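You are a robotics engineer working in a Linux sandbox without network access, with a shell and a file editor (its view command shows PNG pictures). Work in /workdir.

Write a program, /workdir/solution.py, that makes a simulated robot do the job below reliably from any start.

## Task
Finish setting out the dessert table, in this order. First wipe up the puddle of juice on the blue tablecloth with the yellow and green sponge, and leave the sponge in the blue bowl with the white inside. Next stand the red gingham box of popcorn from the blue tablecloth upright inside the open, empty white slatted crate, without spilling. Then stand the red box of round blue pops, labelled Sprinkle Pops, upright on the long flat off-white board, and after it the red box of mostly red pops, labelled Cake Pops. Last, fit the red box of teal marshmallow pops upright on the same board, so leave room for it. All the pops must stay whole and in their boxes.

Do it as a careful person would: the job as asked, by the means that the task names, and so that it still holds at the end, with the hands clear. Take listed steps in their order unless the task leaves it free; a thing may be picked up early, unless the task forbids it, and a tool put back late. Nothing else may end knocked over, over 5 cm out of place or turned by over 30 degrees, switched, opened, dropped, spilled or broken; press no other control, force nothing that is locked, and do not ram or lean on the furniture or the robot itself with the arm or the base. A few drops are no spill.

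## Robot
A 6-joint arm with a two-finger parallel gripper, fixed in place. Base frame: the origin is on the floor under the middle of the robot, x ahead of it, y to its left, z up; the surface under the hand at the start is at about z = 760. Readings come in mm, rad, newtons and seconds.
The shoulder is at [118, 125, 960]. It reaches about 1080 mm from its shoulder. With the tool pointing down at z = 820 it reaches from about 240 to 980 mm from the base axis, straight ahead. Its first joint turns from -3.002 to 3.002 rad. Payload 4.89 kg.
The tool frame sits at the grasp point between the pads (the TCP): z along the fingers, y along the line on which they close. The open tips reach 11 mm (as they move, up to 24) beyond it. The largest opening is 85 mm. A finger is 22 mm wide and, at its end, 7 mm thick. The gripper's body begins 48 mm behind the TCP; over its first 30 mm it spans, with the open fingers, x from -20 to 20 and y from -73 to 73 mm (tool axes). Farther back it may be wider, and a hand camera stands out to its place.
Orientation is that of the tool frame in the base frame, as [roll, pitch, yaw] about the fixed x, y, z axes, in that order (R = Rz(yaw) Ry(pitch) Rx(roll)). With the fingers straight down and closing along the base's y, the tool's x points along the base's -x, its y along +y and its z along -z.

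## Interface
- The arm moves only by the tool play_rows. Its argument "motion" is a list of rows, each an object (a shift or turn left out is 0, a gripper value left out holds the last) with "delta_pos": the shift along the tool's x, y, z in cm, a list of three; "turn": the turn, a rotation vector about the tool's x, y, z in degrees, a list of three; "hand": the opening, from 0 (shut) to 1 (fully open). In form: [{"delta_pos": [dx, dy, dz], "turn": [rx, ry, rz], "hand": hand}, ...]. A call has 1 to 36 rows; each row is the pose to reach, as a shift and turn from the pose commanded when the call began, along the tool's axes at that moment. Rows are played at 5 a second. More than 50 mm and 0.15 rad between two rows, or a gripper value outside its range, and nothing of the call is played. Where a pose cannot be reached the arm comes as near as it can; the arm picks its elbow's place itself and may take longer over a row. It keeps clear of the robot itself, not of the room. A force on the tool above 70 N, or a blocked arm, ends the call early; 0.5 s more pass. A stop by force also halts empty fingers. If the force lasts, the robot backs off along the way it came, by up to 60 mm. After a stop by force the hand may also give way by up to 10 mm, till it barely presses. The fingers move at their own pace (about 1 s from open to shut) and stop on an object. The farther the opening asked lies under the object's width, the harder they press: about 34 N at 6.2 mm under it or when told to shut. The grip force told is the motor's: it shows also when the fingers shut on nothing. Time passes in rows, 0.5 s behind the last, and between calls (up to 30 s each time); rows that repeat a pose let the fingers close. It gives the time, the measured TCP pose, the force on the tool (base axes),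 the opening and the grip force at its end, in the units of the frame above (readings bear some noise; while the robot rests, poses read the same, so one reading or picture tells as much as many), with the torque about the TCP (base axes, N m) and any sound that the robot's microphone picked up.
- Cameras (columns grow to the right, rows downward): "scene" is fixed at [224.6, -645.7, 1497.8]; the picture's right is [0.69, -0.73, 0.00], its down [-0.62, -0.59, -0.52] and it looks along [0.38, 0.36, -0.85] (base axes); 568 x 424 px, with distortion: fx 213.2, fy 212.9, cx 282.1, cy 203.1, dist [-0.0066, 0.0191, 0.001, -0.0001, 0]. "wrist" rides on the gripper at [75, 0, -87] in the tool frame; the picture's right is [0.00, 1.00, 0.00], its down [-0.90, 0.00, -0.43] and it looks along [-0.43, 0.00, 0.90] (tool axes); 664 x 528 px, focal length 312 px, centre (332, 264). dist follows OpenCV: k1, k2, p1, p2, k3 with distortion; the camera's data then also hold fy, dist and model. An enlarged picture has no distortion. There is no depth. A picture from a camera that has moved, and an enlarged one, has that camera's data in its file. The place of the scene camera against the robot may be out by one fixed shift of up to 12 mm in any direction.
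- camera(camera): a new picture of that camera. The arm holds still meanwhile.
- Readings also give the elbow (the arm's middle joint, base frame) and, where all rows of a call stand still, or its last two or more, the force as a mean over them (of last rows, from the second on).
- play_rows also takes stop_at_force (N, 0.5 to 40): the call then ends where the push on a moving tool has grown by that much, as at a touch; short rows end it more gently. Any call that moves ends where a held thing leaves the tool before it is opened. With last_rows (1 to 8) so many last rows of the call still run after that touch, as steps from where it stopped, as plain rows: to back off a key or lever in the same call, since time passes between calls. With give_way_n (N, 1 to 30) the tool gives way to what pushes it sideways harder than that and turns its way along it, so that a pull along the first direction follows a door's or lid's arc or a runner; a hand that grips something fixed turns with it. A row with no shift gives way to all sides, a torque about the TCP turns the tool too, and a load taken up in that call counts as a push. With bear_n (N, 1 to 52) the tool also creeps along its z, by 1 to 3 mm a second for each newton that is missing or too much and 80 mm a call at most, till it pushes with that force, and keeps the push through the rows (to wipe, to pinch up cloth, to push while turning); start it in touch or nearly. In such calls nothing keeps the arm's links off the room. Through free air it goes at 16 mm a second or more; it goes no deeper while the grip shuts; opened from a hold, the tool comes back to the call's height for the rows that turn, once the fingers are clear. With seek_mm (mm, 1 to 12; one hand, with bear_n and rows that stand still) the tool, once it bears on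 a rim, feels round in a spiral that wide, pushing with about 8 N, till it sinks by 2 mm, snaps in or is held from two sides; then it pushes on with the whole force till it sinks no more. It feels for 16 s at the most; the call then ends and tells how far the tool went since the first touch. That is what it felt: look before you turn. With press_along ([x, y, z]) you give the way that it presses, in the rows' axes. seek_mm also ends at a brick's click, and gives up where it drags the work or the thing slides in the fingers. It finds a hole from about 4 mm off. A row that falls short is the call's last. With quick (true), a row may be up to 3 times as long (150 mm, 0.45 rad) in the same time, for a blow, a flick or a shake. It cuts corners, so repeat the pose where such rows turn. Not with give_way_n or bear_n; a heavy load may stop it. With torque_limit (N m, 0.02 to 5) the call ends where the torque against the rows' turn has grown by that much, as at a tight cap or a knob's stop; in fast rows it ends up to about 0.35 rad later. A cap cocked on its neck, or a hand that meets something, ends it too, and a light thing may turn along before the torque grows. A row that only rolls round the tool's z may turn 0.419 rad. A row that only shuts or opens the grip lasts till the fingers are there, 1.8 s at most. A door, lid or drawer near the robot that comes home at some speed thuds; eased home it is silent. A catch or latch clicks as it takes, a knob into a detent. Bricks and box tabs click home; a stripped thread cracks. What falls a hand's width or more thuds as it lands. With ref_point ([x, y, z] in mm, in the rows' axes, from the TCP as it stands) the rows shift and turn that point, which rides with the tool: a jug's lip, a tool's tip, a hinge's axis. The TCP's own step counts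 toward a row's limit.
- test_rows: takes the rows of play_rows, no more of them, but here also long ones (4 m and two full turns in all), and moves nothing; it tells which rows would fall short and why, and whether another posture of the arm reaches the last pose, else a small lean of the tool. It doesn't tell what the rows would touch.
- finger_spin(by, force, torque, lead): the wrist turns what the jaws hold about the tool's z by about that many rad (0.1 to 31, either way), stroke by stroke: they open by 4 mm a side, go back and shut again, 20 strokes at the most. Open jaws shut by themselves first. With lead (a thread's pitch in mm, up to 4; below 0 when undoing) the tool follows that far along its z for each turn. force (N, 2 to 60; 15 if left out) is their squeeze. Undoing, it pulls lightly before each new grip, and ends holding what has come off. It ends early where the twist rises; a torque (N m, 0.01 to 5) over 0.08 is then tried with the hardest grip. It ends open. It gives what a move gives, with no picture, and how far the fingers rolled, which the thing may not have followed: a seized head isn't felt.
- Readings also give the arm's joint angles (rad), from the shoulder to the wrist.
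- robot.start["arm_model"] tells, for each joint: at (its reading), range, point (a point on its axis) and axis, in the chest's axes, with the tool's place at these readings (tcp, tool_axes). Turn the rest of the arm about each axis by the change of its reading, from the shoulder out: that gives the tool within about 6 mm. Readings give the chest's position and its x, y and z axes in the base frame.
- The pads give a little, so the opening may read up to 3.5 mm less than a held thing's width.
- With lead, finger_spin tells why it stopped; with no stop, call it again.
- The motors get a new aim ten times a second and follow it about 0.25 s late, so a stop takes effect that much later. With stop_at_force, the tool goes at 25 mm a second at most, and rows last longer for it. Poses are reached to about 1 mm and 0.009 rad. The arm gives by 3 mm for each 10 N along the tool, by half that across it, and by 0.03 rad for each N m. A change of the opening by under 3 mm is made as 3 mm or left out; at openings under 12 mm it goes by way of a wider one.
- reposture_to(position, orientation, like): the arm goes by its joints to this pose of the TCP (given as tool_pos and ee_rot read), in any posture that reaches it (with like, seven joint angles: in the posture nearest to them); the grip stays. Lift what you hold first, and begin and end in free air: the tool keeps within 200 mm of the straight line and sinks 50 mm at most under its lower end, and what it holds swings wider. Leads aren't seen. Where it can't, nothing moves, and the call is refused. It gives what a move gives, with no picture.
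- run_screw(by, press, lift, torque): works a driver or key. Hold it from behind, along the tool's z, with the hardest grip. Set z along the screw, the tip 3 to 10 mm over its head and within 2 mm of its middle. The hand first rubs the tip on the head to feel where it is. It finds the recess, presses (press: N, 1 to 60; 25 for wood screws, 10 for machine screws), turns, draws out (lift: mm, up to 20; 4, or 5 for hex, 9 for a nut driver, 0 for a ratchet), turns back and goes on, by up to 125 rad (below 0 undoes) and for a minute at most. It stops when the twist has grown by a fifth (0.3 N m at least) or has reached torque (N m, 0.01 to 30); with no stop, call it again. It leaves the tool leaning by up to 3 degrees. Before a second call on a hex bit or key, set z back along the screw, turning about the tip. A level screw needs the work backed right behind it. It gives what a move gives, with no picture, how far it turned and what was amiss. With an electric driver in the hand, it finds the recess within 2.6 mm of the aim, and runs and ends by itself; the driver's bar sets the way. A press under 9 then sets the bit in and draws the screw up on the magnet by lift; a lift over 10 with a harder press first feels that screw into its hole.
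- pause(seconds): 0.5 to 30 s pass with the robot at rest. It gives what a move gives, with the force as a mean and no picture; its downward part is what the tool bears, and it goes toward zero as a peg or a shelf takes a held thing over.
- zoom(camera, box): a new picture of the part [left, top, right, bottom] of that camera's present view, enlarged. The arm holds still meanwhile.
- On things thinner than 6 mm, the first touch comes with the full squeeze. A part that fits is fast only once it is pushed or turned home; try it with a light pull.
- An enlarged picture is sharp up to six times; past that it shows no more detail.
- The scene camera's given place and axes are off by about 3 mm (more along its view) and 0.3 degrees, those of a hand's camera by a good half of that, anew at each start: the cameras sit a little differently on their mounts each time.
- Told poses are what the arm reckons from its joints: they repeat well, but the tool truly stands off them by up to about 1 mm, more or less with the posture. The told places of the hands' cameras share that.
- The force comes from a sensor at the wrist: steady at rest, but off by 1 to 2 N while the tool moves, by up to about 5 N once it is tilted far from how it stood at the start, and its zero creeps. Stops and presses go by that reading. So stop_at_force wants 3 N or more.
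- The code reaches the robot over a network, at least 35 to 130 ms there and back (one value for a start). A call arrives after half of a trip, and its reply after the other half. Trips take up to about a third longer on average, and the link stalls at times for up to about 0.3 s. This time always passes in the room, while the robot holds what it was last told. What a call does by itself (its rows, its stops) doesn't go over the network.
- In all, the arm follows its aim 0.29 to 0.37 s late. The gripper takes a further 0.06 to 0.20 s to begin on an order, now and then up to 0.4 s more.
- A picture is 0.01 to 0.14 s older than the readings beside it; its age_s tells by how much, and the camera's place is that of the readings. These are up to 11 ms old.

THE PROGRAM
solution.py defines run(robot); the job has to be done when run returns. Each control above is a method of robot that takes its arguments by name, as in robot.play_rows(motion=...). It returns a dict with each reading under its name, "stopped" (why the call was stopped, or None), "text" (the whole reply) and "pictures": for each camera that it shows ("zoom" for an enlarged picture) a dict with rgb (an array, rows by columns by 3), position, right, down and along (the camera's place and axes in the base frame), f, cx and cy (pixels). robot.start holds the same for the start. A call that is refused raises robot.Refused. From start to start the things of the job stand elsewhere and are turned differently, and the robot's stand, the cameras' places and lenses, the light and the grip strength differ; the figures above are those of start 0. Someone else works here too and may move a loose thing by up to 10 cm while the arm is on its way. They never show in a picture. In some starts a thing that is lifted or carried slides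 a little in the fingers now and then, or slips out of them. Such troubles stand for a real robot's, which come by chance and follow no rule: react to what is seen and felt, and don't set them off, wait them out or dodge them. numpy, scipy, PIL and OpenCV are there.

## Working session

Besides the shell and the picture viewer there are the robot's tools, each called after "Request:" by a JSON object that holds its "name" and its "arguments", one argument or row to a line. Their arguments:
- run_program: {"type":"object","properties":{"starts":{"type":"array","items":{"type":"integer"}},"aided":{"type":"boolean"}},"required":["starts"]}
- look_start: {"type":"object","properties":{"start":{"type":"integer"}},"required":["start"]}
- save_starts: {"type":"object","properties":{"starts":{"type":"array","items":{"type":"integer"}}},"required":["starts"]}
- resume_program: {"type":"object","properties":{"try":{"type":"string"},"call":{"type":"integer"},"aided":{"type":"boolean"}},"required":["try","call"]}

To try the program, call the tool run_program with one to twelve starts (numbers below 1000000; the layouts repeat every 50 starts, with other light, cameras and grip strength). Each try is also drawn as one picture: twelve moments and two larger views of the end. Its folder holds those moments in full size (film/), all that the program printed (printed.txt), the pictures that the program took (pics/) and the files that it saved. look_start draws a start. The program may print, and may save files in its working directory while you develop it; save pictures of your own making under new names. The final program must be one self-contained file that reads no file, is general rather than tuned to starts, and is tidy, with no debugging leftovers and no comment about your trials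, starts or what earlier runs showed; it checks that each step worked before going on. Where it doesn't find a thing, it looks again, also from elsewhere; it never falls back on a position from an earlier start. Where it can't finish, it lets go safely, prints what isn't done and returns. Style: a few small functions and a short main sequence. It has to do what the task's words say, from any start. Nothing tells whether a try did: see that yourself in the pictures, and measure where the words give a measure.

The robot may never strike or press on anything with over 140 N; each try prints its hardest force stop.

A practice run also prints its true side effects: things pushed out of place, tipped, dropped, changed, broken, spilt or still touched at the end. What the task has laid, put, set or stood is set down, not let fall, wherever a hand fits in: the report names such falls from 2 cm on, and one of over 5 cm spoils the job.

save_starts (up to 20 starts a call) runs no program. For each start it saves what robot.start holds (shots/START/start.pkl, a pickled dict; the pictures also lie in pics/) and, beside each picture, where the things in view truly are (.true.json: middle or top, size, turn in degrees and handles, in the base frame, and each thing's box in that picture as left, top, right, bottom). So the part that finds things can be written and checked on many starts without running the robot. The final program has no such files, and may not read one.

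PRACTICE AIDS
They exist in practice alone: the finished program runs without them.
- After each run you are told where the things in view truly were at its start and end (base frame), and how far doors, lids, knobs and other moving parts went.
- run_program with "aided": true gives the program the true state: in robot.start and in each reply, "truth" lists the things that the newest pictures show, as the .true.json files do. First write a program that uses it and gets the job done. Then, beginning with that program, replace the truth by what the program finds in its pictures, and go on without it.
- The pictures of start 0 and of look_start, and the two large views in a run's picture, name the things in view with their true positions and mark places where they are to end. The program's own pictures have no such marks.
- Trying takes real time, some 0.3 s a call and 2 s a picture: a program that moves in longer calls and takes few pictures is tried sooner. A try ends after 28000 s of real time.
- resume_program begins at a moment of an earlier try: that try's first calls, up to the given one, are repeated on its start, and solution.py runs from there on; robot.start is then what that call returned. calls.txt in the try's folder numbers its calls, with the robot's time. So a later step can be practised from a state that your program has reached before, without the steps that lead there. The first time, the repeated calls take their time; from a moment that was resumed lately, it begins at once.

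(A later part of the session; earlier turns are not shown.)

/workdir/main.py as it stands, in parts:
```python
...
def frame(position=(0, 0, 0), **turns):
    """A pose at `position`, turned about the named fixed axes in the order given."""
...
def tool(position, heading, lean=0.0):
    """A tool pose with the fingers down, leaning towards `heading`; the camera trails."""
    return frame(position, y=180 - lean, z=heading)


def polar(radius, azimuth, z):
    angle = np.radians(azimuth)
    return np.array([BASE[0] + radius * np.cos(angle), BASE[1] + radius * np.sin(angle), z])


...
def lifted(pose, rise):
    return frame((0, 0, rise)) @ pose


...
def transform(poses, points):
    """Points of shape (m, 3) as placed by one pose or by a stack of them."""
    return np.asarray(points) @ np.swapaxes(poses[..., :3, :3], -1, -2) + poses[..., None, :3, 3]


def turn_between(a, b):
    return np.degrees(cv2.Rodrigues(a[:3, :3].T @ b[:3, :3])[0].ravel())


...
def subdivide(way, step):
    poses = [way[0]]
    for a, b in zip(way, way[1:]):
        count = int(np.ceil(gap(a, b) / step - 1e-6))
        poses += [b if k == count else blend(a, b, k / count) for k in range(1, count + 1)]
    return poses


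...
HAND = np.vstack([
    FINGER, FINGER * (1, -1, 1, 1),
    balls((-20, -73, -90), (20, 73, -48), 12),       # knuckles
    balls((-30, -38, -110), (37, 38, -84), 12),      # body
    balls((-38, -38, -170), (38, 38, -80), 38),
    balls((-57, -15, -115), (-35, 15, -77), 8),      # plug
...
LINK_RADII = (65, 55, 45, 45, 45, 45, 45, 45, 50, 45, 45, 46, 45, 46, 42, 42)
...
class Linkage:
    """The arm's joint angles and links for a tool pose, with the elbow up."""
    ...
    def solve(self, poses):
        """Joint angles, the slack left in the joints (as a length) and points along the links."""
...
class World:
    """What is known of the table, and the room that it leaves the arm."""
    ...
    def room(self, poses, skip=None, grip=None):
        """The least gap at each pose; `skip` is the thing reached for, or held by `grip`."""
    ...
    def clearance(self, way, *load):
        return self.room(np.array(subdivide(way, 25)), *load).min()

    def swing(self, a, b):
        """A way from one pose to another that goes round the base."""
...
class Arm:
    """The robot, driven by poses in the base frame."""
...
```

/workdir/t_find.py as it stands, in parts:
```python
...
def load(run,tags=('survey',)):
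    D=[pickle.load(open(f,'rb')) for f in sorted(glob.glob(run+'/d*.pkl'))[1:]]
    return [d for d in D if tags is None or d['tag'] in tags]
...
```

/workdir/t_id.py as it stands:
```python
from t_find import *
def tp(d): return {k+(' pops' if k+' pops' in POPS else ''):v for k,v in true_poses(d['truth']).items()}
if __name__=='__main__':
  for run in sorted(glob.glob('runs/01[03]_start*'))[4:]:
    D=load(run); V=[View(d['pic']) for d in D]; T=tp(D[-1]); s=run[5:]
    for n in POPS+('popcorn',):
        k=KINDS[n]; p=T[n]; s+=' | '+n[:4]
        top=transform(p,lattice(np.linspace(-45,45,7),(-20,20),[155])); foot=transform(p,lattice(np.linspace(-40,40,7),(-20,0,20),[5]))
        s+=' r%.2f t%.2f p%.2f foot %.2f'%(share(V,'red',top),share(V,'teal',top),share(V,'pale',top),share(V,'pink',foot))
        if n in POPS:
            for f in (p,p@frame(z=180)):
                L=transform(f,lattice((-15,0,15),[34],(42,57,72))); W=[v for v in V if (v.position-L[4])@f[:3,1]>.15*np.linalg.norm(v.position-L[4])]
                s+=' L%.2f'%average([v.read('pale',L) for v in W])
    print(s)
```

```bash
cd /workdir && cat src/b_see.py
```

```text
# ---------------------------------------------------------------- seeing

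# The right half of the open hand in the wrist picture, in focal lengths from its centre.
HAND_OUTLINE = np.array([(0, 188), (85, 188), (125, 215), (140, 175), (98, 105), (100, 38),
                         (135, 38), (185, 100), (215, 120), (400, 120), (900, 900), (0, 900)]) / 312


class View:
    """A wrist picture as colour masks that can be read at points in space."""

    def __init__(self, picture, load=None):
        self.position = np.array(picture['position'], float)
        self.axes = np.array([picture[axis] for axis in ('right', 'down', 'along')], float)
        self.focal, self.centre = picture['f'], np.array([picture['cx'], picture['cy']])
        r, g, b = cv2.split(cv2.GaussianBlur(np.float32(picture['rgb']), (0, 0), 0.7) + 4)
        least, most = np.minimum(np.minimum(r, g), b), np.maximum(np.maximum(r, g), b)
        masks = {
            'solid': (r > 0.45 * b) | (g > 0.78 * b) | (g < 1.35 * r),
            'red': (r > np.minimum(1.7 * g, g + 80)) & (r > 1.4 * b),
            'green': (g > 1.15 * r) & (g > 1.15 * b),
            'teal': (g > 1.25 * r) & (g > 0.8 * b) & (b > 0.9 * g),
            'pale': (least > 0.6 * most) & (most > 70),
            'pink': (r > 1.1 * g) & (r < 1.9 * g) & (b > 0.85 * g) & (b < 1.4 * g),
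            'gingham': cv2.morphologyEx(np.uint8((r > 1.15 * g) & (b > 0.9 * g) & (r > b)),
                                        cv2.MORPH_CLOSE, np.ones((11, 11))),
            'bright': 2.5 * np.log((least + 10) / (262 - least)),
        }
        cream = np.clip(25 * (g - b) / (g + b) - 0.25, 0, 1) * (g > 0.75 * r)
        masks['popcorn'] = (np.clip((r / b - 0.3) / 0.7, 0, 1)
                            * (1 - cv2.GaussianBlur(cream, (0, 0), 1.5) / 2))
        hand = np.zeros(r.shape, np.uint8)
        for side in (-1, 1):
            outline = HAND_OUTLINE * (side, 1) * self.focal + self.centre
            cv2.fillPoly(hand, [np.int32(outline)], 1)
        if load is not None:
            cv2.fillConvexPoly(hand, cv2.convexHull(np.int32(self.pixels(load))), 1)
        self.masks = {name: cv2.GaussianBlur(np.float32(mask), (0, 0), 0.6)
                      for name, mask in masks.items()}
        for mask in self.masks.values():
            mask[hand > 0] = np.nan
        self.masks['redness'] = cv2.GaussianBlur(np.clip(2.5 * (r - g) / (r + g), 0, 1), (0, 0), 2)

    def pixels(self, points):
        local = (points - self.position) @ self.axes.T
        pixels = local[..., :2] / np.maximum(local[..., 2:], 1e-3) * self.focal + self.centre
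        return np.where(local[..., 2:] > 0, np.clip(pixels, -9999, 9999), -9999)

    def read(self, shade, points):
        """The mask's values at the points; NaN out of the picture or behind hand and load."""
        pixels = np.float32(self.pixels(points)).reshape(-1, points.shape[-2], 2)
        values = cv2.remap(self.masks[shade], pixels, None, cv2.INTER_LINEAR, borderValue=np.nan)
        return values.reshape(points.shape[:-1])


def average(values, axis=None, prior=1e-6):
    """The mean of the values that are known, drawn towards 0 where they are few."""
    return np.nansum(values, axis) / (np.isfinite(values).sum(axis) + prior)


def share(views, shade, points):
    return average([view.read(shade, points) for view in views])


def facing(views, point, direction, least):
    """The views that look at a point from about this direction."""
    sights = [view.position - point for view in views]
    return [view for view, sight in zip(views, sights)
            if sight @ direction > least * np.linalg.norm(sight)]


def layer(views, shade, height):
    """What each view shows on the level plane at this height over the table."""
    return np.array([view.read(shade, GRID + (0, 0, height)) for view in views])


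def tablecloth(views):
    """Maps of where the cloth is bare, and of the whole table."""
    bare = np.fmin.reduce(layer(views, 'solid', 0)) < 0.5
    patches, _ = ndimage.label(ndimage.binary_opening(bare, iterations=2))
    largest = patches == np.argmax(np.bincount(patches[patches > 0], minlength=1))
    table = np.zeros(bare.shape, np.uint8)
    cv2.fillConvexPoly(table, cv2.convexHull(cv2.findNonZero(np.uint8(largest))), 1)
    return bare, table > 0


def level(x0, x1, y0, y1, z):
    return np.array([(x0, y0, z), (x1, y0, z), (x1, y1, z), (x0, y1, z)], float)


def sides(length, width, low, high):
    ring = level(-length / 2, length / 2, -width / 2, width / 2, 0)
    return [np.array([a, b, b, a]) + np.outer((low, low, high, high), (0, 0, 1))
            for a, b in zip(ring, np.roll(ring, -1, axis=0))]


def faces(name):
    """The polygons that show in a thing's shade, anticlockwise as seen from outside."""
    length, width, height = KINDS[name].size
    x, y = length / 2, width / 2
    if name in POPS:
        return sides(length, width, 0, STRIPE[0]) + sides(length, width, STRIPE[1], height)
    if name == 'bowl':
        angles = np.linspace(0, 2 * np.pi, 40, endpoint=False)
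        return [np.c_[x * np.cos(angles), y * np.sin(angles), np.full(40, height)]]
    if name == 'crate':
        return [level(-x, x, -y, WALL - y, height), level(-x, x, y - WALL, y, height),
                level(-x, WALL - x, -y, y, height), level(x - WALL, x, -y, y, height)]
    top = [level(-x, x, -y, y, height)]
    return top if name == 'sponge' else top + sides(length, width, 0, height)


def edge_points(name):
    """Points on the faces' edges, each with the way inwards, the room there and the normal."""
    found = []
    for face in faces(name):
        normal = np.cross(face[1] - face[0], face[2] - face[1])
        normal /= np.linalg.norm(normal)
        for a, b in zip(face, np.roll(face, -1, axis=0)):
            length = np.linalg.norm(b - a)
            inwards = np.cross(normal, b - a) / length
            room = ((face - a) @ inwards).max() / 2
            count = round(length / max(12, KINDS[name].size[0] / 20))
            found += [(a + (b - a) * (k + 0.5) / count, inwards, [room], normal)
                      for k in range(count if length > WALL else 0)]
    return [np.array(column) for column in zip(*found)]


EDGES = {name: edge_points(name) for name in KINDS}


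def match(name, poses, views, blur):
    """For each pose, how well the shade steps across the thing's visible edges."""
    points, inwards, room, normals = EDGES[name]
    depth = blur * (np.arange(len(points))[:, None] % 3 + 1) / 3
    inner = transform(poses, points + inwards * np.minimum(depth, room))
    outer = transform(poses, points - inwards * depth)
    steps = []
    for view in views:
        sight = view.position - inner
        towards = (sight * (normals @ np.swapaxes(poses[:, :3, :3], 1, 2))).sum(-1)
        step = view.read(KINDS[name].shade, inner) - view.read(KINDS[name].shade, outer)
        step[towards < 0.15 * np.linalg.norm(sight, axis=-1)] = np.nan
        steps.append(np.clip(step, -1, 1))
    return average(np.hstack(steps), axis=1, prior=12)


def fit(name, pose, views, blurs=(12, 12, 6, 6, 3, 3, 2)):
    """Slide and turn a standing thing until it matches the views."""
    notches = np.array([0, -1, 1, -2, 2])
    for blur in blurs:
        step = notches * blur / 3
        turns = [0] if name == 'bowl' else np.degrees(step / (KINDS[name].size[0] / 2))
        poses = pose @ offsets(lattice(step, step, [0]), turns, 'z')
        pose = poses[np.argmax(match(name, poses, views, blur))]
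    return pose


def quality(name, pose, views, blur=12):
    return match(name, pose[None], views, blur)[0]


def hints(name, views):
    """A map of the table in which the thing stands out, and whether it does so as a ring."""
    height = KINDS[name].size[2]
    if name in POPS:
        low, stripe, high = (layer(views, 'red', z) for z in (20, 57, 93))
        return average(np.minimum(low, high) - stripe, axis=0).clip(0), True
    if name == 'popcorn':
        prism = np.vstack([layer(views, 'solid', z) for z in (0, 50, 100, height)])
        return tablecloth(views)[1] & (np.fmin.reduce(prism) > 0.5), False
    plane = layer(views, KINDS[name].shade, height)
    least = np.fmin.reduce(plane)
    return np.where(np.isfinite(least), least, np.nanmedian(least)), name == 'crate'


def candidates(name, views, free, count):
    """The poses in the free cells at which the thing's outline best fits its map."""
    plane, ring = hints(name, views)
    length, width, _ = KINDS[name].size
    span = np.arange(-(length // 1.6 // CELL), length // 1.6 // CELL + 1) * CELL
    best, best_yaw = np.full(plane.shape, -np.inf), np.zeros(plane.shape)
    for yaw in [0] if name == 'bowl' else np.arange(0, 180, 900 / length):
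        x, y, _ = (lattice(span, span, [0]) @ frame(z=yaw)[:3, :3]).T
        outside = np.maximum(abs(x) - length / 2, abs(y) - width / 2)
        if name == 'bowl':
            outside = np.hypot(x, y) - length / 2
        plus = abs(outside + 5) < 6 if ring else abs(outside + 10) < 10
        minus = ~plus & (abs(outside + 5) < 18 if ring else abs(outside - 8) < 8)
        kernel = (plus / plus.sum() - minus / minus.sum()).reshape(len(span), -1)
        response = cv2.filter2D(np.float32(plane), -1, np.float32(kernel))
        best_yaw[response > best] = yaw
        best = np.maximum(best, response)
    best[~free] = -np.inf
    peaks = np.argwhere((best == ndimage.maximum_filter(best, 9)) & np.isfinite(best))
    peaks = sorted(map(tuple, peaks), key=lambda cell: -best[cell])[:count]
    return [frame(GRID[cell], z=best_yaw[cell]) for cell in peaks]


def core(name, pose):
    """Points well inside a thing: as long as it stands there, they hide the cloth."""
    length, width, height = KINDS[name].size
    if name == 'bowl':
        return transform(pose, lattice((-75, 0, 75), (-75, 0, 75), [height]))
    heights = (12, 25, height - 25, height - 12) if name in BOXES else [height - 4]
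    x, y = length / 2 - width / 5, width / 2 - width / 5
    return transform(pose, lattice(np.linspace(-x, x, 5), (-y, 0, y), heights))


def likeness(name, pose, views):
    """From 0 to 1: how far a thing of the right shape also has the right colours."""
    if name in POPS:
        return 1
    if name == 'popcorn':
        return min(1, gingham_rim(pose, views) / 0.5)
    return share(views, 'green' if name == 'sponge' else 'pale', core(name, pose))


def flavour(name, pose, views):
    """How well the pops over a box suit a name: the cake pops are red, the marshmallows teal."""
    top = transform(pose, lattice(np.linspace(-45, 45, 7), (-20, 20), [155]))
    red, teal = share(views, 'red', top), share(views, 'teal', top)
    return (0.15 - red - teal, red, teal)[POPS.index(name)]


def gingham_rim(pose, views):
    """The share of gingham seen where the upper walls of the popcorn box should be."""
    length, width, height = KINDS['popcorn'].size
    rim = np.vstack([lattice(np.linspace(-40, 40, 7), (-width / 2, width / 2), [height - 12]),
                     lattice((-length / 2, length / 2), np.linspace(-20, 20, 5), [height - 12])])
    return share(views, 'gingham', transform(pose, rim))


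def gingham_end(pose, view):
    """The share of gingham seen high on the end of the popcorn box that faces the camera."""
    length, _, height = KINDS['popcorn'].size
    end = np.sign((view.position - pose[:3, 3]) @ pose[:3, 0]) * length / 2
    patch = lattice([end], np.linspace(-20, 20, 5), height - np.array([12, 22, 32]))
    return share([view], 'gingham', transform(pose, patch))


def label_forward(pose, views):
    """The pose of a pop box, turned half round if need be so that its label faces +y."""
    def label_seen(pose):
        label = transform(pose, lattice((-15, 0, 15), [34], (42, 57, 72)))
        return average([view.read('pale', label) - 0.4
                        for view in facing(views, label[4], pose[:3, 1], 0.15)])
    return max((pose, pose @ frame(z=180)), key=label_seen)


def juice(views, where):
    """The cells of the largest patch of juice among the table cells given."""
    pink = average(layer(views, 'pink', 0), axis=0) > 0.5
    patches, count = ndimage.label(ndimage.binary_opening(pink & where))
    if not count:
        return np.zeros_like(where)
    return patches == np.argmax(np.bincount(patches[patches > 0]))


class Hold:
    """A thing in the hand; a box's near end is watched to tell how it slides."""

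    def __init__(self, name, origin, hand, view):
        self.name, self.origin = name, origin
        self.grip = self.planned = np.linalg.inv(origin) @ hand
        length, width, height = KINDS[name].size
        end = -np.sign(self.grip[0, 2]) * length / 2
        margin = -3 if name == 'popcorn' else 10
        self.face = np.random.default_rng(0).uniform(
            (end, -width / 2 - margin, -margin), (end, width / 2 + margin, height + margin - 2), (1200, 3))
        near = (abs(self.face[:, 1]) < width / 2 + 4) & (self.face[:, 2] > -8)
        self.pattern = near * view.read('redness', transform(origin, self.face))

    def corners(self, hand):
        length, width, height = KINDS[self.name].size
        return transform(hand @ np.linalg.inv(self.grip), lattice(
            (-length / 2 - 4, length / 2 + 4), (-width / 2 - 4, width / 2 + 4), (-4, height + 4)))

    def likeness(self, view, poses):
        """For each pose of the box, how well its end correlates with its first picture."""
        seen = view.read('redness', transform(poses, self.face))
        a, b = (values - average(values, axis=1)[:, None]
                for values in (seen + 0 * self.pattern, self.pattern + 0 * seen))
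        return average(a * b, 1, 20) / np.sqrt(average(a * a, 1) * average(b * b, 1) + 1e-9)

    def follow(self, view, hand):
        """Bring the grip up to date from a picture; whether the thing was recognised."""
        if self.name not in BOXES:
            return True
        pivot = frame(self.grip[:3, 3])
        before = hand @ np.linalg.inv(self.grip) @ pivot
        slides = offsets(lattice(range(-12, 13, 4), [0], range(-36, 9, 4)), range(-26, 27, 2), 'y')
        for step in (2, 1, 1, 0.5, 0.5, 0):
            cost = 0.002 * np.linalg.norm(slides[:, :3, 3], axis=1) + 0.05 * abs(slides[:, 0, 2])
            likeness = self.likeness(view, before @ slides @ np.linalg.inv(pivot))
            best = np.argmax(likeness - cost)
            shifts = np.arange(-2, 3) * step
            slides = offsets(lattice(shifts, [0], shifts), shifts * 0.7, 'y') @ slides[best]
        if recognised := likeness[best] > 0.55:
            self.grip = pivot @ np.linalg.inv(before @ slides[0]) @ hand
        return recognised

    def slid(self):
        """Whether the thing has slid so far that it should be taken anew."""
        return shift(self.grip, self.planned) > 10 or gap(self.grip, self.planned) > 60
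```

```bash
cd /workdir && ls runs/023_start520 | head -30; grep -n "fell short\|TROUBLE\|^plan" runs/023_start520/log.txt | head -30; wc runs/023_start520/calls.txt; sed -n 170,200p runs/023_start520/calls.txt | cut -c1-260
```

```text
calls.txt
d001.pkl
d002.pkl
d003.pkl
d004.pkl
d005.pkl
d006.pkl
d007.pkl
d008.pkl
d009.pkl
d010.pkl
d011.pkl
d012.pkl
d013.pkl
d014.pkl
d015.pkl
d016.pkl
d017.pkl
d018.pkl
d019.pkl
d020.pkl
d021.pkl
d022.pkl
d023.pkl
d024.pkl
d025.pkl
d026.pkl
d027.pkl
d028.pkl
d029.pkl
13:plan sponge lean -10 x 0 spot (647 27 768 90.0) access 27 29
80:plan popcorn lean 35 x 31 spot (540 -864 766 113.4) access 72 30
125:plan sprinkle pops lean 45 x -32 spot (718 -632 769 -45.2) access 27 10
174:plan cake pops lean 55 x -34 spot (886 -466 769 -45.2) access 31 41
226:plan marshmallow pops lean 75 x -34 spot (802 -549 769 -45.2) access 16 19
248:TROUBLE in carry the marshmallow pops slid in the fingers
273:plan marshmallow pops lean 75 x 34 spot (802 -549 769 134.8) access 36 19
296:TROUBLE in carry the arm did not get through (fell short)
313:TROUBLE in set_down the marshmallow pops would not go down on its spot
333:plan marshmallow pops lean 75 x 34 spot (802 -549 769 134.8) access 17 19
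343:TROUBLE in pick the arm did not get through (fell short)
 274 1096 5563 runs/023_start520/calls.txt
170 349.3 s play_rows
171 350.6 s play_rows
172 351.8 s play_rows
173 351.9 s camera
174 353.8 s play_rows
175 355.1 s play_rows
176 357.1 s play_rows
177 357.2 s camera
178 362.0 s play_rows
179 364.3 s play_rows
180 367.0 s play_rows
181 371.3 s play_rows
182 371.3 s camera
183 375.1 s play_rows
184 375.2 s camera
185 377.5 s play_rows
186 377.6 s camera
187 379.9 s play_rows
188 379.9 s camera
189 382.3 s play_rows
190 382.4 s camera
191 388.9 s play_rows
192 389.0 s camera
193 391.3 s play_rows
194 391.4 s camera
195 393.8 s play_rows
196 393.8 s camera
197 396.2 s play_rows
198 396.3 s camera
199 406.8 s play_rows
200 406.9 s camera
```

```bash
cd /workdir && sed -n 226,350p runs/023_start520/log.txt | cut -c1-220; ls runs/023_start520 | grep -v "^d0\|^d1"; sed -n 200,274p runs/023_start520/calls.txt | tr '\n' ';'
```

```text
plan marshmallow pops lean 75 x -34 spot (802 -549 769 -45.2) access 16 19
  look 65
moved 
  look 66
moved 
sight marshmallow pops(369 -438 760 45.8) q 0.74
  look 67
moved 
sight marshmallow pops(369 -438 760 45.1) q 0.83
  look 68
moved 
sight marshmallow pops(369 -437 760 45.1) q 0.87
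   play 13 None {'stop_at_force': 7} [ 345.1 -462.3  857.2] F [-4.   3.1  0.2] w 85.3 0.1 
   play 1 67.0 {} [ 345.  -462.3  857.4] F [-4.4  3.4  0.4] w 69.2 6.8 
   play 1 63.95 {} [ 344.8 -462.5  857.4] F [-4.4  3.1  0.1] w 68.4 15.6 
   play 1 60.9 {} [ 344.8 -462.5  857.4] F [-4.9  2.1  3.4] w 68.4 22.8 
  look 69
pick done t=340
   play 19 None {'stop_at_force': 7} [ 455.  -419.6  886.9] F [-4.8  3.  -0.9] w 68.1 25.5 
  look 70
moved 
follow 1 x2.6 z-10.2 tilt 11.9 like 0.91
TROUBLE in carry the marshmallow pops slid in the fingers
   play 3 None {'stop_at_force': 4.5} [ 475.1 -409.9  892.7] F [-5.3  1.5 -0.1] w 68.1 25.6 
   play 14 None {'stop_at_force': 4.5} [ 474.6 -410.1  892.4] F [-3.9  2.5  0.6] w 68.1 26.0 stopped in row 3: the force on the tool changed by as much as was aske
  look 71
follow 1 x2.6 z-9.7 tilt 19.9 like 0.92
   play 3 None {'stop_at_force': 4.5} [ 490.5 -401.7  899.5] F [-4.3  3.6 -2.2] w 68.1 25.4 
   play 13 None {'stop_at_force': 4.5} [ 489.5 -401.1  892.4] F [-4.3  3.2 -1.1] w 68.1 25.6 stopped in row 7: the force on the tool changed by as much as was aske
  look 72
follow 1 x3.1 z-9.2 tilt 19.5 like 0.91
   play 19 None {'stop_at_force': 15} [ 455.6 -420.4  872.3] F [-6.6  4.4  4.1] w 68.1 25.8 stopped in row 19: the force on the tool changed by as much as was ask
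   play 1 85.0 {} [ 455.6 -420.4  872.3] F [-3.4  3.4 -0.1] w 85.3 0.0 
withdraw done t=367
set_down done t=367
  look 73
  look 74
  look 75
  look 76
  look 77
  look 78
  look 79
  look 80
  look 81
moved 
juice 0
update bowl(647 27 760 0.0)0.71 crat(540 -864 760 23.4)0.49 boar(802 -549 760 44.8)0.27 spon(647 28 768 90.0)0.84 popc(540 -864 766 113.4)0.07 spri(721 -637 769 -46.6)0.46 cake(887 -466 769 -44.8)0.37 mars(487 -401 760 2
plan marshmallow pops lean 75 x 34 spot (802 -549 769 134.8) access 36 19
  look 82
moved 
  look 83
moved 
sight marshmallow pops(487 -402 760 24.5) q 0.74
  look 84
moved 
sight marshmallow pops(484 -402 760 23.9) q 0.85
   play 14 None {'stop_at_force': 7} [ 515.6 -387.9  856.8] F [0.1 0.8 2.6] w 85.3 0.1 
   play 1 67.0 {} [ 515.3 -387.6  856.9] F [1.  0.  2.3] w 71.2 12.1 
   play 1 63.95 {} [ 515.1 -388.   856.9] F [0.1 0.3 2.5] w 70.7 20.9 
  look 85
pick done t=417
   play 19 None {'stop_at_force': 7} [ 647.  -362.   894.4] F [-0.2  0.3 -0.1] w 70.7 21.1 
  look 86
moved 
follow 1 x0.0 z0.0 tilt 0.0 like 0.97
   play 15 None {'stop_at_force': 7} [ 708.3 -399.5  891.7] F [-0.5  0.  -1.1] w 70.7 20.8 
  look 87
moved 
follow 1 x-0.5 z-0.5 tilt 0.0 like 0.92
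   play 15 None {'stop_at_force': 7} [ 721.5 -414.5  891. ] F [-0.5 -0.4 -1.2] w 70.7 20.8 
TROUBLE in carry the arm did not get through (fell short)
   play 7 None {'stop_at_force': 4.5} [ 721.1 -414.   878. ] F [-0.3 -0.1 -0.4] w 70.7 20.6 
   play 20 None {'stop_at_force': 4.5} [ 721.1 -414.   878.2] F [-0.6 -0.2 -0.2] w 70.7 20.6 
  look 88
follow 1 x-1.0 z0.0 tilt -0.3 like 0.91
   play 5 None {'stop_at_force': 4.5} [ 721.1 -414.   878.2] F [-0.4  0.1 -0.3] w 70.7 21.0 
   play 20 None {'stop_at_force': 4.5} [ 721.1 -414.   878.2] F [-0.2 -0.2 -0.4] w 70.7 21.3 
  look 89
follow 1 x-1.0 z0.0 tilt -0.3 like 0.91
   play 5 None {'stop_at_force': 4.5} [ 721.1 -414.   878.2] F [-0.4  0.2 -0.1] w 70.7 20.9 
   play 20 None {'stop_at_force': 4.5} [ 721.1 -414.   878.2] F [-0.5 -0.2 -0.6] w 70.7 21.2 
  look 90
follow 1 x-1.0 z0.0 tilt -0.3 like 0.91
   play 5 None {'stop_at_force': 4.5} [ 721.1 -414.   878.2] F [-0.4 -0.1 -0.4] w 70.7 21.0 
   play 20 None {'stop_at_force': 4.5} [ 721.1 -414.   878.2] F [-0.5  0.  -0.4] w 70.7 21.2 
  look 91
follow 1 x-1.0 z0.0 tilt -0.3 like 0.91
TROUBLE in set_down the marshmallow pops would not go down on its spot
   play 5 None {'stop_at_force': 4.5} [ 721.1 -413.   865.3] F [-1.2 -0.3 -1.1] w 70.7 20.9 
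   play 13 None {'stop_at_force': 4.5} [ 721.5 -413.   856.9] F [-0.4  0.4  1.6] w 70.7 20.8 stopped in row 8: the force on the tool changed by as much as was aske
  look 92
follow 1 x-1.0 z0.0 tilt -0.3 like 0.92
   play 1 85.0 {} [ 720.7 -413.8  856.9] F [0.  0.1 1.3] w 84.8 0.0 
withdraw done t=460
set_down done t=460
  look 93
  look 94
  look 95
  look 96
  look 97
  look 98
  look 99
  look 100
  look 101
moved 
juice 0
update bowl(647 27 760 0.0)0.69 crat(540 -864 760 23.4)0.47 boar(802 -549 760 44.8)0.20 spon(647 28 768 90.0)0.77 popc(540 -864 766 113.4)0.08 spri(721 -637 769 -46.6)0.41 cake(887 -466 769 -44.8)0.40 mars(704 -443 760 6
plan marshmallow pops lean 75 x 34 spot (802 -549 769 134.8) access 17 19
  look 102
moved 
  look 103
moved 
sight marshmallow pops(705 -444 760 62.3) q 0.70
  look 104
moved 
sight marshmallow pops(705 -444 760 62.3) q 0.80
   play 14 None {'stop_at_force': 7} [ 744.5 -367.4  871.5] F [-0.9 -0.1  0.8] w 84.8 0.0 
TROUBLE in pick the arm did not get through (fell short)
   play 1 85.0 {} [ 744.5 -367.4  871.5] F [-0.8 -0.1  0.8] w 84.8 0.1 
withdraw done t=511
calls.txt
film
film.png
log.txt
pics
printed.txt
solution.py
w009.pkl
w081.pkl
w101.pkl
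200 406.9 s camera;201 408.5 s play_rows;202 408.5 s camera;203 410.4 s play_rows;204 410.4 s camera;205 414.1 s play_rows;206 415.4 s play_rows;207 417.0 s play_rows;208 417.1 s camera;209 425.3 s play_rows;210 425.4 s camera;211 429.9 s play_rows;212 430.0 s camera;213 433.2 s play_rows;214 434.5 s play_rows;215 436.3 s play_rows;216 437.6 s play_rows;217 437.7 s camera;218 439.4 s play_rows;219 440.4 s play_rows;220 441.7 s play_rows;221 441.8 s camera;222 443.5 s play_rows;223 444.6 s play_rows;224 445.8 s play_rows;225 445.9 s camera;226 447.7 s play_rows;227 448.7 s play_rows;228 450.0 s play_rows;229 450.1 s camera;230 451.8 s play_rows;231 453.5 s play_rows;232 455.6 s play_rows;233 455.7 s camera;234 457.4 s play_rows;235 460.1 s play_rows;236 466.4 s play_rows;237 466.5 s camera;238 470.6 s play_rows;239 470.7 s camera;240 473.2 s play_rows;241 473.3 s camera;242 475.6 s play_rows;243 475.7 s camera;244 478.1 s play_rows;245 478.1 s camera;246 484.7 s play_rows;247 484.8 s camera;248 487.3 s play_rows;249 487.4 s camera;250 489.9 s play_rows;251 489.9 s camera;252 492.4 s play_rows;253 492.5 s camera;254 502.9 s play_rows;255 503.0 s camera;256 504.5 s play_rows;257 504.6 s camera;258 506.4 s play_rows;259 506.5 s camera;260 507.7 s play_rows;261 508.6 s play_rows;262 510.9 s play_rows;263 513.6 s play_rows;264 514.5 s play_rows;265 515.4 s play_rows;266 516.3 s play_rows;267 517.2 s play_rows;268 518.1 s play_rows;269 519.0 s play_rows;270 519.9 s play_rows;271 520.8 s play_rows;272 521.7 s play_rows;273 522.6 s play_rows;274 523.5 s play_rows;
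```

```bash
cd /workdir && cat main.py > solution.py && cat >> solution.py <<'EOF'


def run(robot):
    arm = Arm(robot)
    print({k: v for k, v in robot.start.items() if k not in ('pictures', 'arm_model', 'text')})
    p = arm.pose
    for d in ((0,0,-20),(0,0,-35),(20,-20,0),(40,-40,0),(0,0,30),(-30,-30,0),(30,30,0)):
        pose = frame(d) @ p
        rows = [{'delta_pos': list(transform(np.linalg.inv(arm.pose), pose[None, :3, 3])[0] / 10), 'turn': [0,0,0]}]
        r = robot.test_rows(motion=rows)
        print(d, r['text'][:500])
    rows = [{'delta_pos': list(transform(np.linalg.inv(arm.pose), (frame((0,0,-30))@p)[None, :3, 3])[0] / 10), 'turn': [0,0,0]}]
    r = robot.play_rows(motion=rows)
    print(r['text'][:900])
EOF
```

```text
(no output)
```

Request:
{"name": "resume_program", "arguments": {
  "try": "023_start520",
  "call": 213
}}

```text
start 520: the program ran to its end; ended at 435 s after 8 calls; force stops 0; side effects: mallow box is still touched; picture: runs/024_start520/film.png
truly, at the start (base frame, mm): sponge middle [283.0, -353.0, 776.0]; spare bowl top [651.0, 28.0, 768.0], turned -135.0 degrees; gingham popcorn box middle [94.0, -465.0, 842.0], turned -138.0 degrees; sprinkle pop box middle [580.0, -438.0, 816.0], turned -135.0 degrees; long white board middle [803.0, -553.0, 764.0], turned -135.0 degrees; cake pop box middle [672.0, -276.0, 816.0], turned -135.0 degrees; marshmallow pop box middle [368.0, -438.0, 816.0], turned -135.0 degrees; marshmallow pop middle [389.0, -397.0, 859.0], turned -136.0 degrees; marshmallow pop middle [372.0, -414.0, 864.0], turned -135.0 degrees; marshmallow pop middle [401.0, -427.0, 862.0], turned -134.0 degrees; marshmallow pop middle [356.0, -430.0, 865.0], turned -135.0 degrees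; marshmallow pop middle [385.0, -444.0, 866.0], turned -135.0 degrees; marshmallow pop middle [369.0, -460.0, 868.0], turned -135.0 degrees; marshmallow pop middle [341.0, -446.0, 859.0], turned -134.0 degrees; marshmallow pop middle [353.0, -475.0, 865.0], turned -136.0 degrees; blue sprinkle cake pop middle [550.0, -448.0, 864.0], turned -134.0 degrees
truly, at the end (base frame, mm): sponge middle [647.0, 28.0, 784.0]; spare bowl top [651.0, 28.0, 768.0], turned -135.0 degrees; gingham popcorn box middle [539.0, -862.0, 848.0], turned -67.0 degrees; sprinkle pop box middle [719.0, -634.0, 825.0], turned 134.0 degrees; long white board middle [803.0, -553.0, 764.0], turned -135.0 degrees; cake pop box middle [884.0, -463.0, 825.0], turned 135.0 degrees; marshmallow pop box middle [706.0, -445.0, 830.0], turned -117.0 degrees; marshmallow pop middle [714.0, -399.0, 872.0], turned -119.0 degrees; marshmallow pop middle [734.0, -424.0, 875.0], turned -118.0 degrees; marshmallow pop middle [703.0, -420.0, 878.0], turned -116.0 degrees; marshmallow pop middle [723.0, -445.0, 879.0], turned -120.0 degrees; marshmallow pop middle [692.0, -441.0, 879.0], turned -115.0 degrees; marshmallow pop middle [683.0, -460.0, 873.0], turned -115.0 degrees; marshmallow pop middle [713.0, -465.0, 882.0], turned -116.0 degrees; marshmallow pop middle [702.0, -484.0, 879.0], turned -115.0 degrees; marshmallow pop middle [671.0, -482.0, 877.0], turned -119.0 degrees
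truly, parts that move: right medium pinwheel vanes turns from 0 (shut) to 360 (open) degrees: 0 at the start, 0 to 0 on the way, 0 at the end
{'stopped': None, 'time': 433.2, 'tool_pos': [721.5, -414.5, 891.0], 'ee_rot': [-3.123, 1.311, 1.051], 'ft_force': [-0.5, -0.4, -1.2], 'torque': [0.3, -0.1, 0.1], 'gripper_width': 70.7, 'gripper_force': 20.9, 'joint angles': [-0.433, 1.026, 0.0, 1.049, 1.693, 2.862, 1.963], 'elbow': [392.9, -145.9, 1180.0], 'out of reach, approached as far as the arm can': "row 11 (row 11: the arm would meet the robot's body; short by 4.0 mm and 0.052 rad)", "joints allow a turn about the tool's z of": [1.047, 0.0], 'chest position': [0.1, 0.0, 960.2], 'chest axes': [[1.0, 0.0, 0.0], [0.0, 1.0, 0.0], [0.0, 0.0, 1.0]]}
(0, 0, -20) every row is in reach
(0, 0, -35) would fall short: row 1 (row 1: the arm would meet the robot's body; short by 15.0 mm and 0.0 rad; no clear posture reaches the last pose from here; it does with the tool turned by [0.175, -0.052, -0.175] rad about the base axes)
(20, -20, 0) would fall short: row 1 (row 1: the arm would meet the robot's body; short by 26.0 mm and 0.0 rad; no clear posture reaches the last pose from here; it does with the tool turned by [0.227, -0.14, 0.0] rad about the base axes)
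(40, -40, 0) would fall short: row 1 (row 1: the arm would meet the robot's body; short by 54.0 mm and 0.0 rad; no clear posture reaches the last pose from here; it does with the tool turned by [0.227, -0.14, 0.0] rad about the base axes)
(0, 0, 30) every row is in reach
(-30, -30, 0) would fall short: row 1 (row 1: the arm would meet the robot's body; short by 42.0 mm and 0.0 rad; no clear posture reaches the last pose from here; it does with the tool turned by [0.175, -0.052, -0.175] rad about the base axes)
(30, 30, 0) every row is in reach
time: 434.6
tool_pos: [721.7, -414.6, 870.7]
ee_rot: [-3.122, 1.311, 1.049]
ft_force: [-0.9, -0.3, -0.4]
torque: [0.37, -0.19, 0.18]
gripper_width: 70.7
gripper_force: 21.0
joint angles: [-0.433, 1.054, 0.0, 1.051, 1.721, 2.861, 1.963]
elbow: [397.9, -149.0, 1170.0]
out of reach, approached as far as the arm can: row 1 (row 1: the arm would meet the robot's body; short by 10.0 mm and 0.0 rad)
joints allow a turn about the tool's z of: [1.047, 0.0]
chest position: [0.1, 0.0, 960.2]
chest axes: [[1.0, 0.0, 0.0], [0.0, 1.0, 0.0], [0.0, 0.0, 1.0]]
```

```bash
cd /workdir && cat t_all.py | head -40; cat > t_self.py <<'EOF'
import pickle, numpy as np
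from main import *
st=pickle.load(open('shots/0/start.pkl','rb'))
L=Linkage(st)
print(L.upper,L.fore,L.side,L.wrist,L.hand,L.limits)
for pos in ([721.5,-414.5,891.0],[721.7,-414.6,870.7]):
    p=frame(pos,x=np.degrees(-3.123),y=np.degrees(1.311),z=np.degrees(1.051))
    a,s,links=L.solve(p[None])
    print(a,s)
    pts=transform(p,HAND[:,:3])
    d=np.linalg.norm(links[0][:,None]-pts[None],axis=-1)-HAND[:,3]
    for k in range(len(LINK_RADII)):
        j=d[k].argmin(); print(k,links[0][k].round(),round(d[k,j]),HAND[j])
EOF
python t_self.py
```

```text
from t_id import *
from tl import truth
from scipy import ndimage as ndi
np.set_printoptions(precision=1,suppress=True,linewidth=200)
ST=np.load('static.npy')
def world_of(i):
    w=World(pickle.load(open(f'shots/{i}/start.pkl','rb')))
    w.things={k+(' pops' if k+' pops' in POPS else ''):v for k,v in true_poses(truth(i)).items()}
    B=w.things['board']; L=(GRID-B[:3,3])@B[:3,:3]
    w.to_clutter=ndi.map_coordinates(ST,[(958.8-L[...,1]-250)/3,(L[...,0]+227.7+900)/3],order=1,cval=500)
    if 'bowl' not in w.things: w.things['bowl']=frame(polar(700,12 if i!=18 else 57,760))
    return w
if __name__=='__main__':
  for i in map(int,sys.argv[1:]):
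    w=world_of(i); s=str(i); t0=time.time(); at=tool(polar(790,-73,1200),117,-28)
    for n in HOMES:
        try: grip,spot=plan(w,n)
        except Trouble as e: s+=' | FAIL '+n; w.things.pop(n); continue
        take=w.things[n]@grip; leave=spot@grip; c,way=w.haul(take,leave,n,grip); P=np.array(way)[:,:3,3]; st=np.linalg.norm(np.diff(P,axis=0),axis=1); hi=(P[1:,2]+P[:-1,2])/2-grip[2,3]-760>45; loc=np.linalg.inv(w.things[HOMES[n]])@spot
        c0=w.route(at,backed(take,120))
        s+='|%s %.0f,%.0f,%.0f c%s %.0f %.0f %.0f'%(n[:2],np.degrees(np.arctan2(-grip[2,0],-grip[2,2])),grip[0,3],loc[0,3]+loc[2,0]*60,'NONE' if c0 is None else round(w.clearance(c0)),w.access(n,w.things[n],grip),w.clearance(way,n,grip),w.access(n,spot,grip))
        s+=' H%.0f/%.0f'%(st[hi].sum(),st.sum())
        w.things[n]=spot; at=backed(leave,120)
    print(s,'%.0fs'%(time.time()-t0),flush=True)
425.03217908155386 391.9655436197168 134.01493 99.93769588100827 242.07279 [[-2.96706  2.96706]
 [-1.65806  1.95477]
 [ 0.03491  2.86234]
 [-1.15192  4.76475]
 [-2.96706  2.96706]
 [-3.05433  3.05433]]
[[-0.43307539  1.02602454  1.05122644  1.69850026  2.86151455  1.95845746]] [5.28614223]
0 [ 390. -153. 1180.] 432 [ -8. -61. -78.  12.]
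1 [ 429. -171. 1156.] 383 [ -8. -61. -78.  12.]
2 [ 468. -189. 1133.] 335 [ -8. -61. -78.  12.]
3 [ 507. -206. 1109.] 286 [ -8. -61. -78.  12.]
4 [ 546. -224. 1085.] 239 [ -8. -61. -78.  12.]
5 [ 584. -242. 1061.] 191 [ -8. -61. -78.  12.]
6 [ 623. -260. 1038.] 145 [ -8. -61. -78.  12.]
7 [ 662. -278. 1014.] 101 [ -8. -61. -78.  12.]
8 [ 701. -296.  990.] 63 [ -8. -61. -78.  12.]
9 [ 695. -310.  990.] 61 [ -8. -61. -78.  12.]
10 [ 726. -242.  990.] 71 [   0.    0. -132.   38.]
11 [ 745. -169.  996.] 121 [   0.    0. -132.   38.]
12 [ 799. -194.  972.] 83 [   0.    0. -132.   38.]
13 [ 849. -201.  957.] 87 [   0.    0. -132.   38.]
14 [ 824. -243.  944.] 37 [   0.    0. -132.   38.]
15 [ 802. -280.  933.] -8 [   0.    0. -132.   38.]
[[-0.43308394  1.05393554  1.05294886  1.72816131  2.86151771  1.95842872]] [5.28553454]
0 [ 395. -155. 1170.] 433 [ -8. -61. -78.  12.]
1 [ 434. -173. 1145.] 384 [ -8. -61. -78.  12.]
2 [ 472. -190. 1120.] 336 [ -8. -61. -78.  12.]
3 [ 510. -208. 1095.] 288 [ -8. -61. -78.  12.]
4 [ 548. -226. 1070.] 240 [ -8. -61. -78.  12.]
5 [ 587. -243. 1045.] 192 [ -8. -61. -78.  12.]
6 [ 625. -261. 1020.] 146 [ -8. -61. -78.  12.]
7 [ 663. -279.  995.] 102 [ -8. -61. -78.  12.]
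8 [ 701. -296.  970.] 63 [ -8. -61. -78.  12.]
9 [ 695. -310.  970.] 61 [ -8. -61. -78.  12.]
10 [ 726. -242.  970.] 71 [   0.    0. -132.   38.]
11 [ 745. -169.  975.] 121 [   0.    0. -132.   38.]
12 [ 800. -194.  951.] 83 [   0.    0. -132.   38.]
13 [ 849. -201.  937.] 87 [   0.    0. -132.   38.]
14 [ 824. -243.  924.] 37 [   0.    0. -132.   38.]
15 [ 802. -280.  912.] -8 [   0.    0. -132.   38.]
```

```bash
cd /workdir && cat main.py > solution.py && cat >> solution.py <<'EOF'


def run(robot):
    import pickle
    arm, world = Arm(robot), World(robot.start)
    rng = np.random.default_rng(1)
    out = []
    while len(out) < 700:
        pose = tool(polar(rng.uniform(280, 950), rng.uniform(-100, 40), rng.uniform(850, 1000)), rng.uniform(0, 360), rng.uniform(0, 80) if len(out) % 3 == 0 else rng.uniform(55, 80))
        angles, slack, links = world.linkage.solve(pose[None])
        if world.room(pose[None])[0] < 0: continue
        a = angles[0]
        if len(out) % 2 and 0.7 < a[4] < 2.4: continue
        way = [arm.pose, *world.swing(arm.pose, lifted(pose, 1100 - pose[2, 3])), pose]
        if world.clearance(way) < 0: continue
        way = subdivide(way, 30)[1:]
        way = [way[k] for k in np.unique(np.linspace(0, len(way) - 1, 36).round().astype(int))]
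        rows = [{'delta_pos': list(transform(np.linalg.inv(arm.pose), p[None, :3, 3])[0] / 10), 'turn': list(turn_between(arm.pose, p))} for p in way]
        try: text = robot.test_rows(motion=rows)['text']
        except robot.Refused as e: text = 'REFUSED ' + str(e)
        out.append((np.array(way), text))
    pickle.dump((out, robot.start['arm_model']), open('reach.pkl', 'wb'))
    print(sum('every row' in t for _, t in out))
EOF
```

```text
(no output)
```

Request:
{"name": "run_program", "arguments": {
  "starts": [520]
}}

```text
start 520: the program ran to its end; ended at 63 s after 700 calls; force stops 0; side effects: sponge was laid on the spill, not wiped over it; picture: runs/025_start520/film.png
truly, at the start (base frame, mm): sponge middle [283.0, -353.0, 776.0]; spare bowl top [651.0, 28.0, 768.0], turned -135.0 degrees; gingham popcorn box middle [94.0, -465.0, 842.0], turned -138.0 degrees; sprinkle pop box middle [580.0, -438.0, 816.0], turned -135.0 degrees; long white board middle [803.0, -553.0, 764.0], turned -135.0 degrees; cake pop box middle [672.0, -276.0, 816.0], turned -135.0 degrees; marshmallow pop box middle [368.0, -438.0, 816.0], turned -135.0 degrees; marshmallow pop middle [389.0, -397.0, 859.0], turned -136.0 degrees; marshmallow pop middle [372.0, -414.0, 864.0], turned -135.0 degrees; marshmallow pop middle [401.0, -427.0, 862.0], turned -134.0 degrees; marshmallow pop middle [356.0, -430.0, 865.0], turned -135.0 degrees; marshmallow pop middle [385.0, -444.0, 866.0], turned -135.0 degrees; marshmallow pop middle [369.0, -460.0, 868.0], turned -135.0 degrees; marshmallow pop middle [341.0, -446.0, 859.0], turned -134.0 degrees; marshmallow pop middle [353.0, -475.0, 865.0], turned -136.0 degrees; blue sprinkle cake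 pop middle [550.0, -448.0, 864.0], turned -134.0 degrees
truly, at the end (base frame, mm): sponge middle [283.0, -353.0, 776.0]; spare bowl top [651.0, 28.0, 768.0], turned -135.0 degrees; gingham popcorn box middle [94.0, -465.0, 842.0], turned -138.0 degrees; sprinkle pop box middle [580.0, -438.0, 816.0], turned -135.0 degrees; long white board middle [803.0, -553.0, 764.0], turned -135.0 degrees; cake pop box middle [672.0, -276.0, 816.0], turned -135.0 degrees; marshmallow pop box middle [368.0, -438.0, 816.0], turned -135.0 degrees; marshmallow pop middle [389.0, -397.0, 859.0], turned -136.0 degrees; marshmallow pop middle [372.0, -414.0, 864.0], turned -135.0 degrees; marshmallow pop middle [401.0, -427.0, 862.0], turned -134.0 degrees; marshmallow pop middle [356.0, -430.0, 865.0], turned -135.0 degrees; marshmallow pop middle [385.0, -444.0, 866.0], turned -135.0 degrees; marshmallow pop middle [369.0, -460.0, 868.0], turned -135.0 degrees; marshmallow pop middle [341.0, -446.0, 859.0], turned -134.0 degrees; marshmallow pop middle [353.0, -475.0, 865.0], turned -136.0 degrees; blue sprinkle cake pop middle [550.0, -448.0, 864.0], turned -134.0 degrees
498
```

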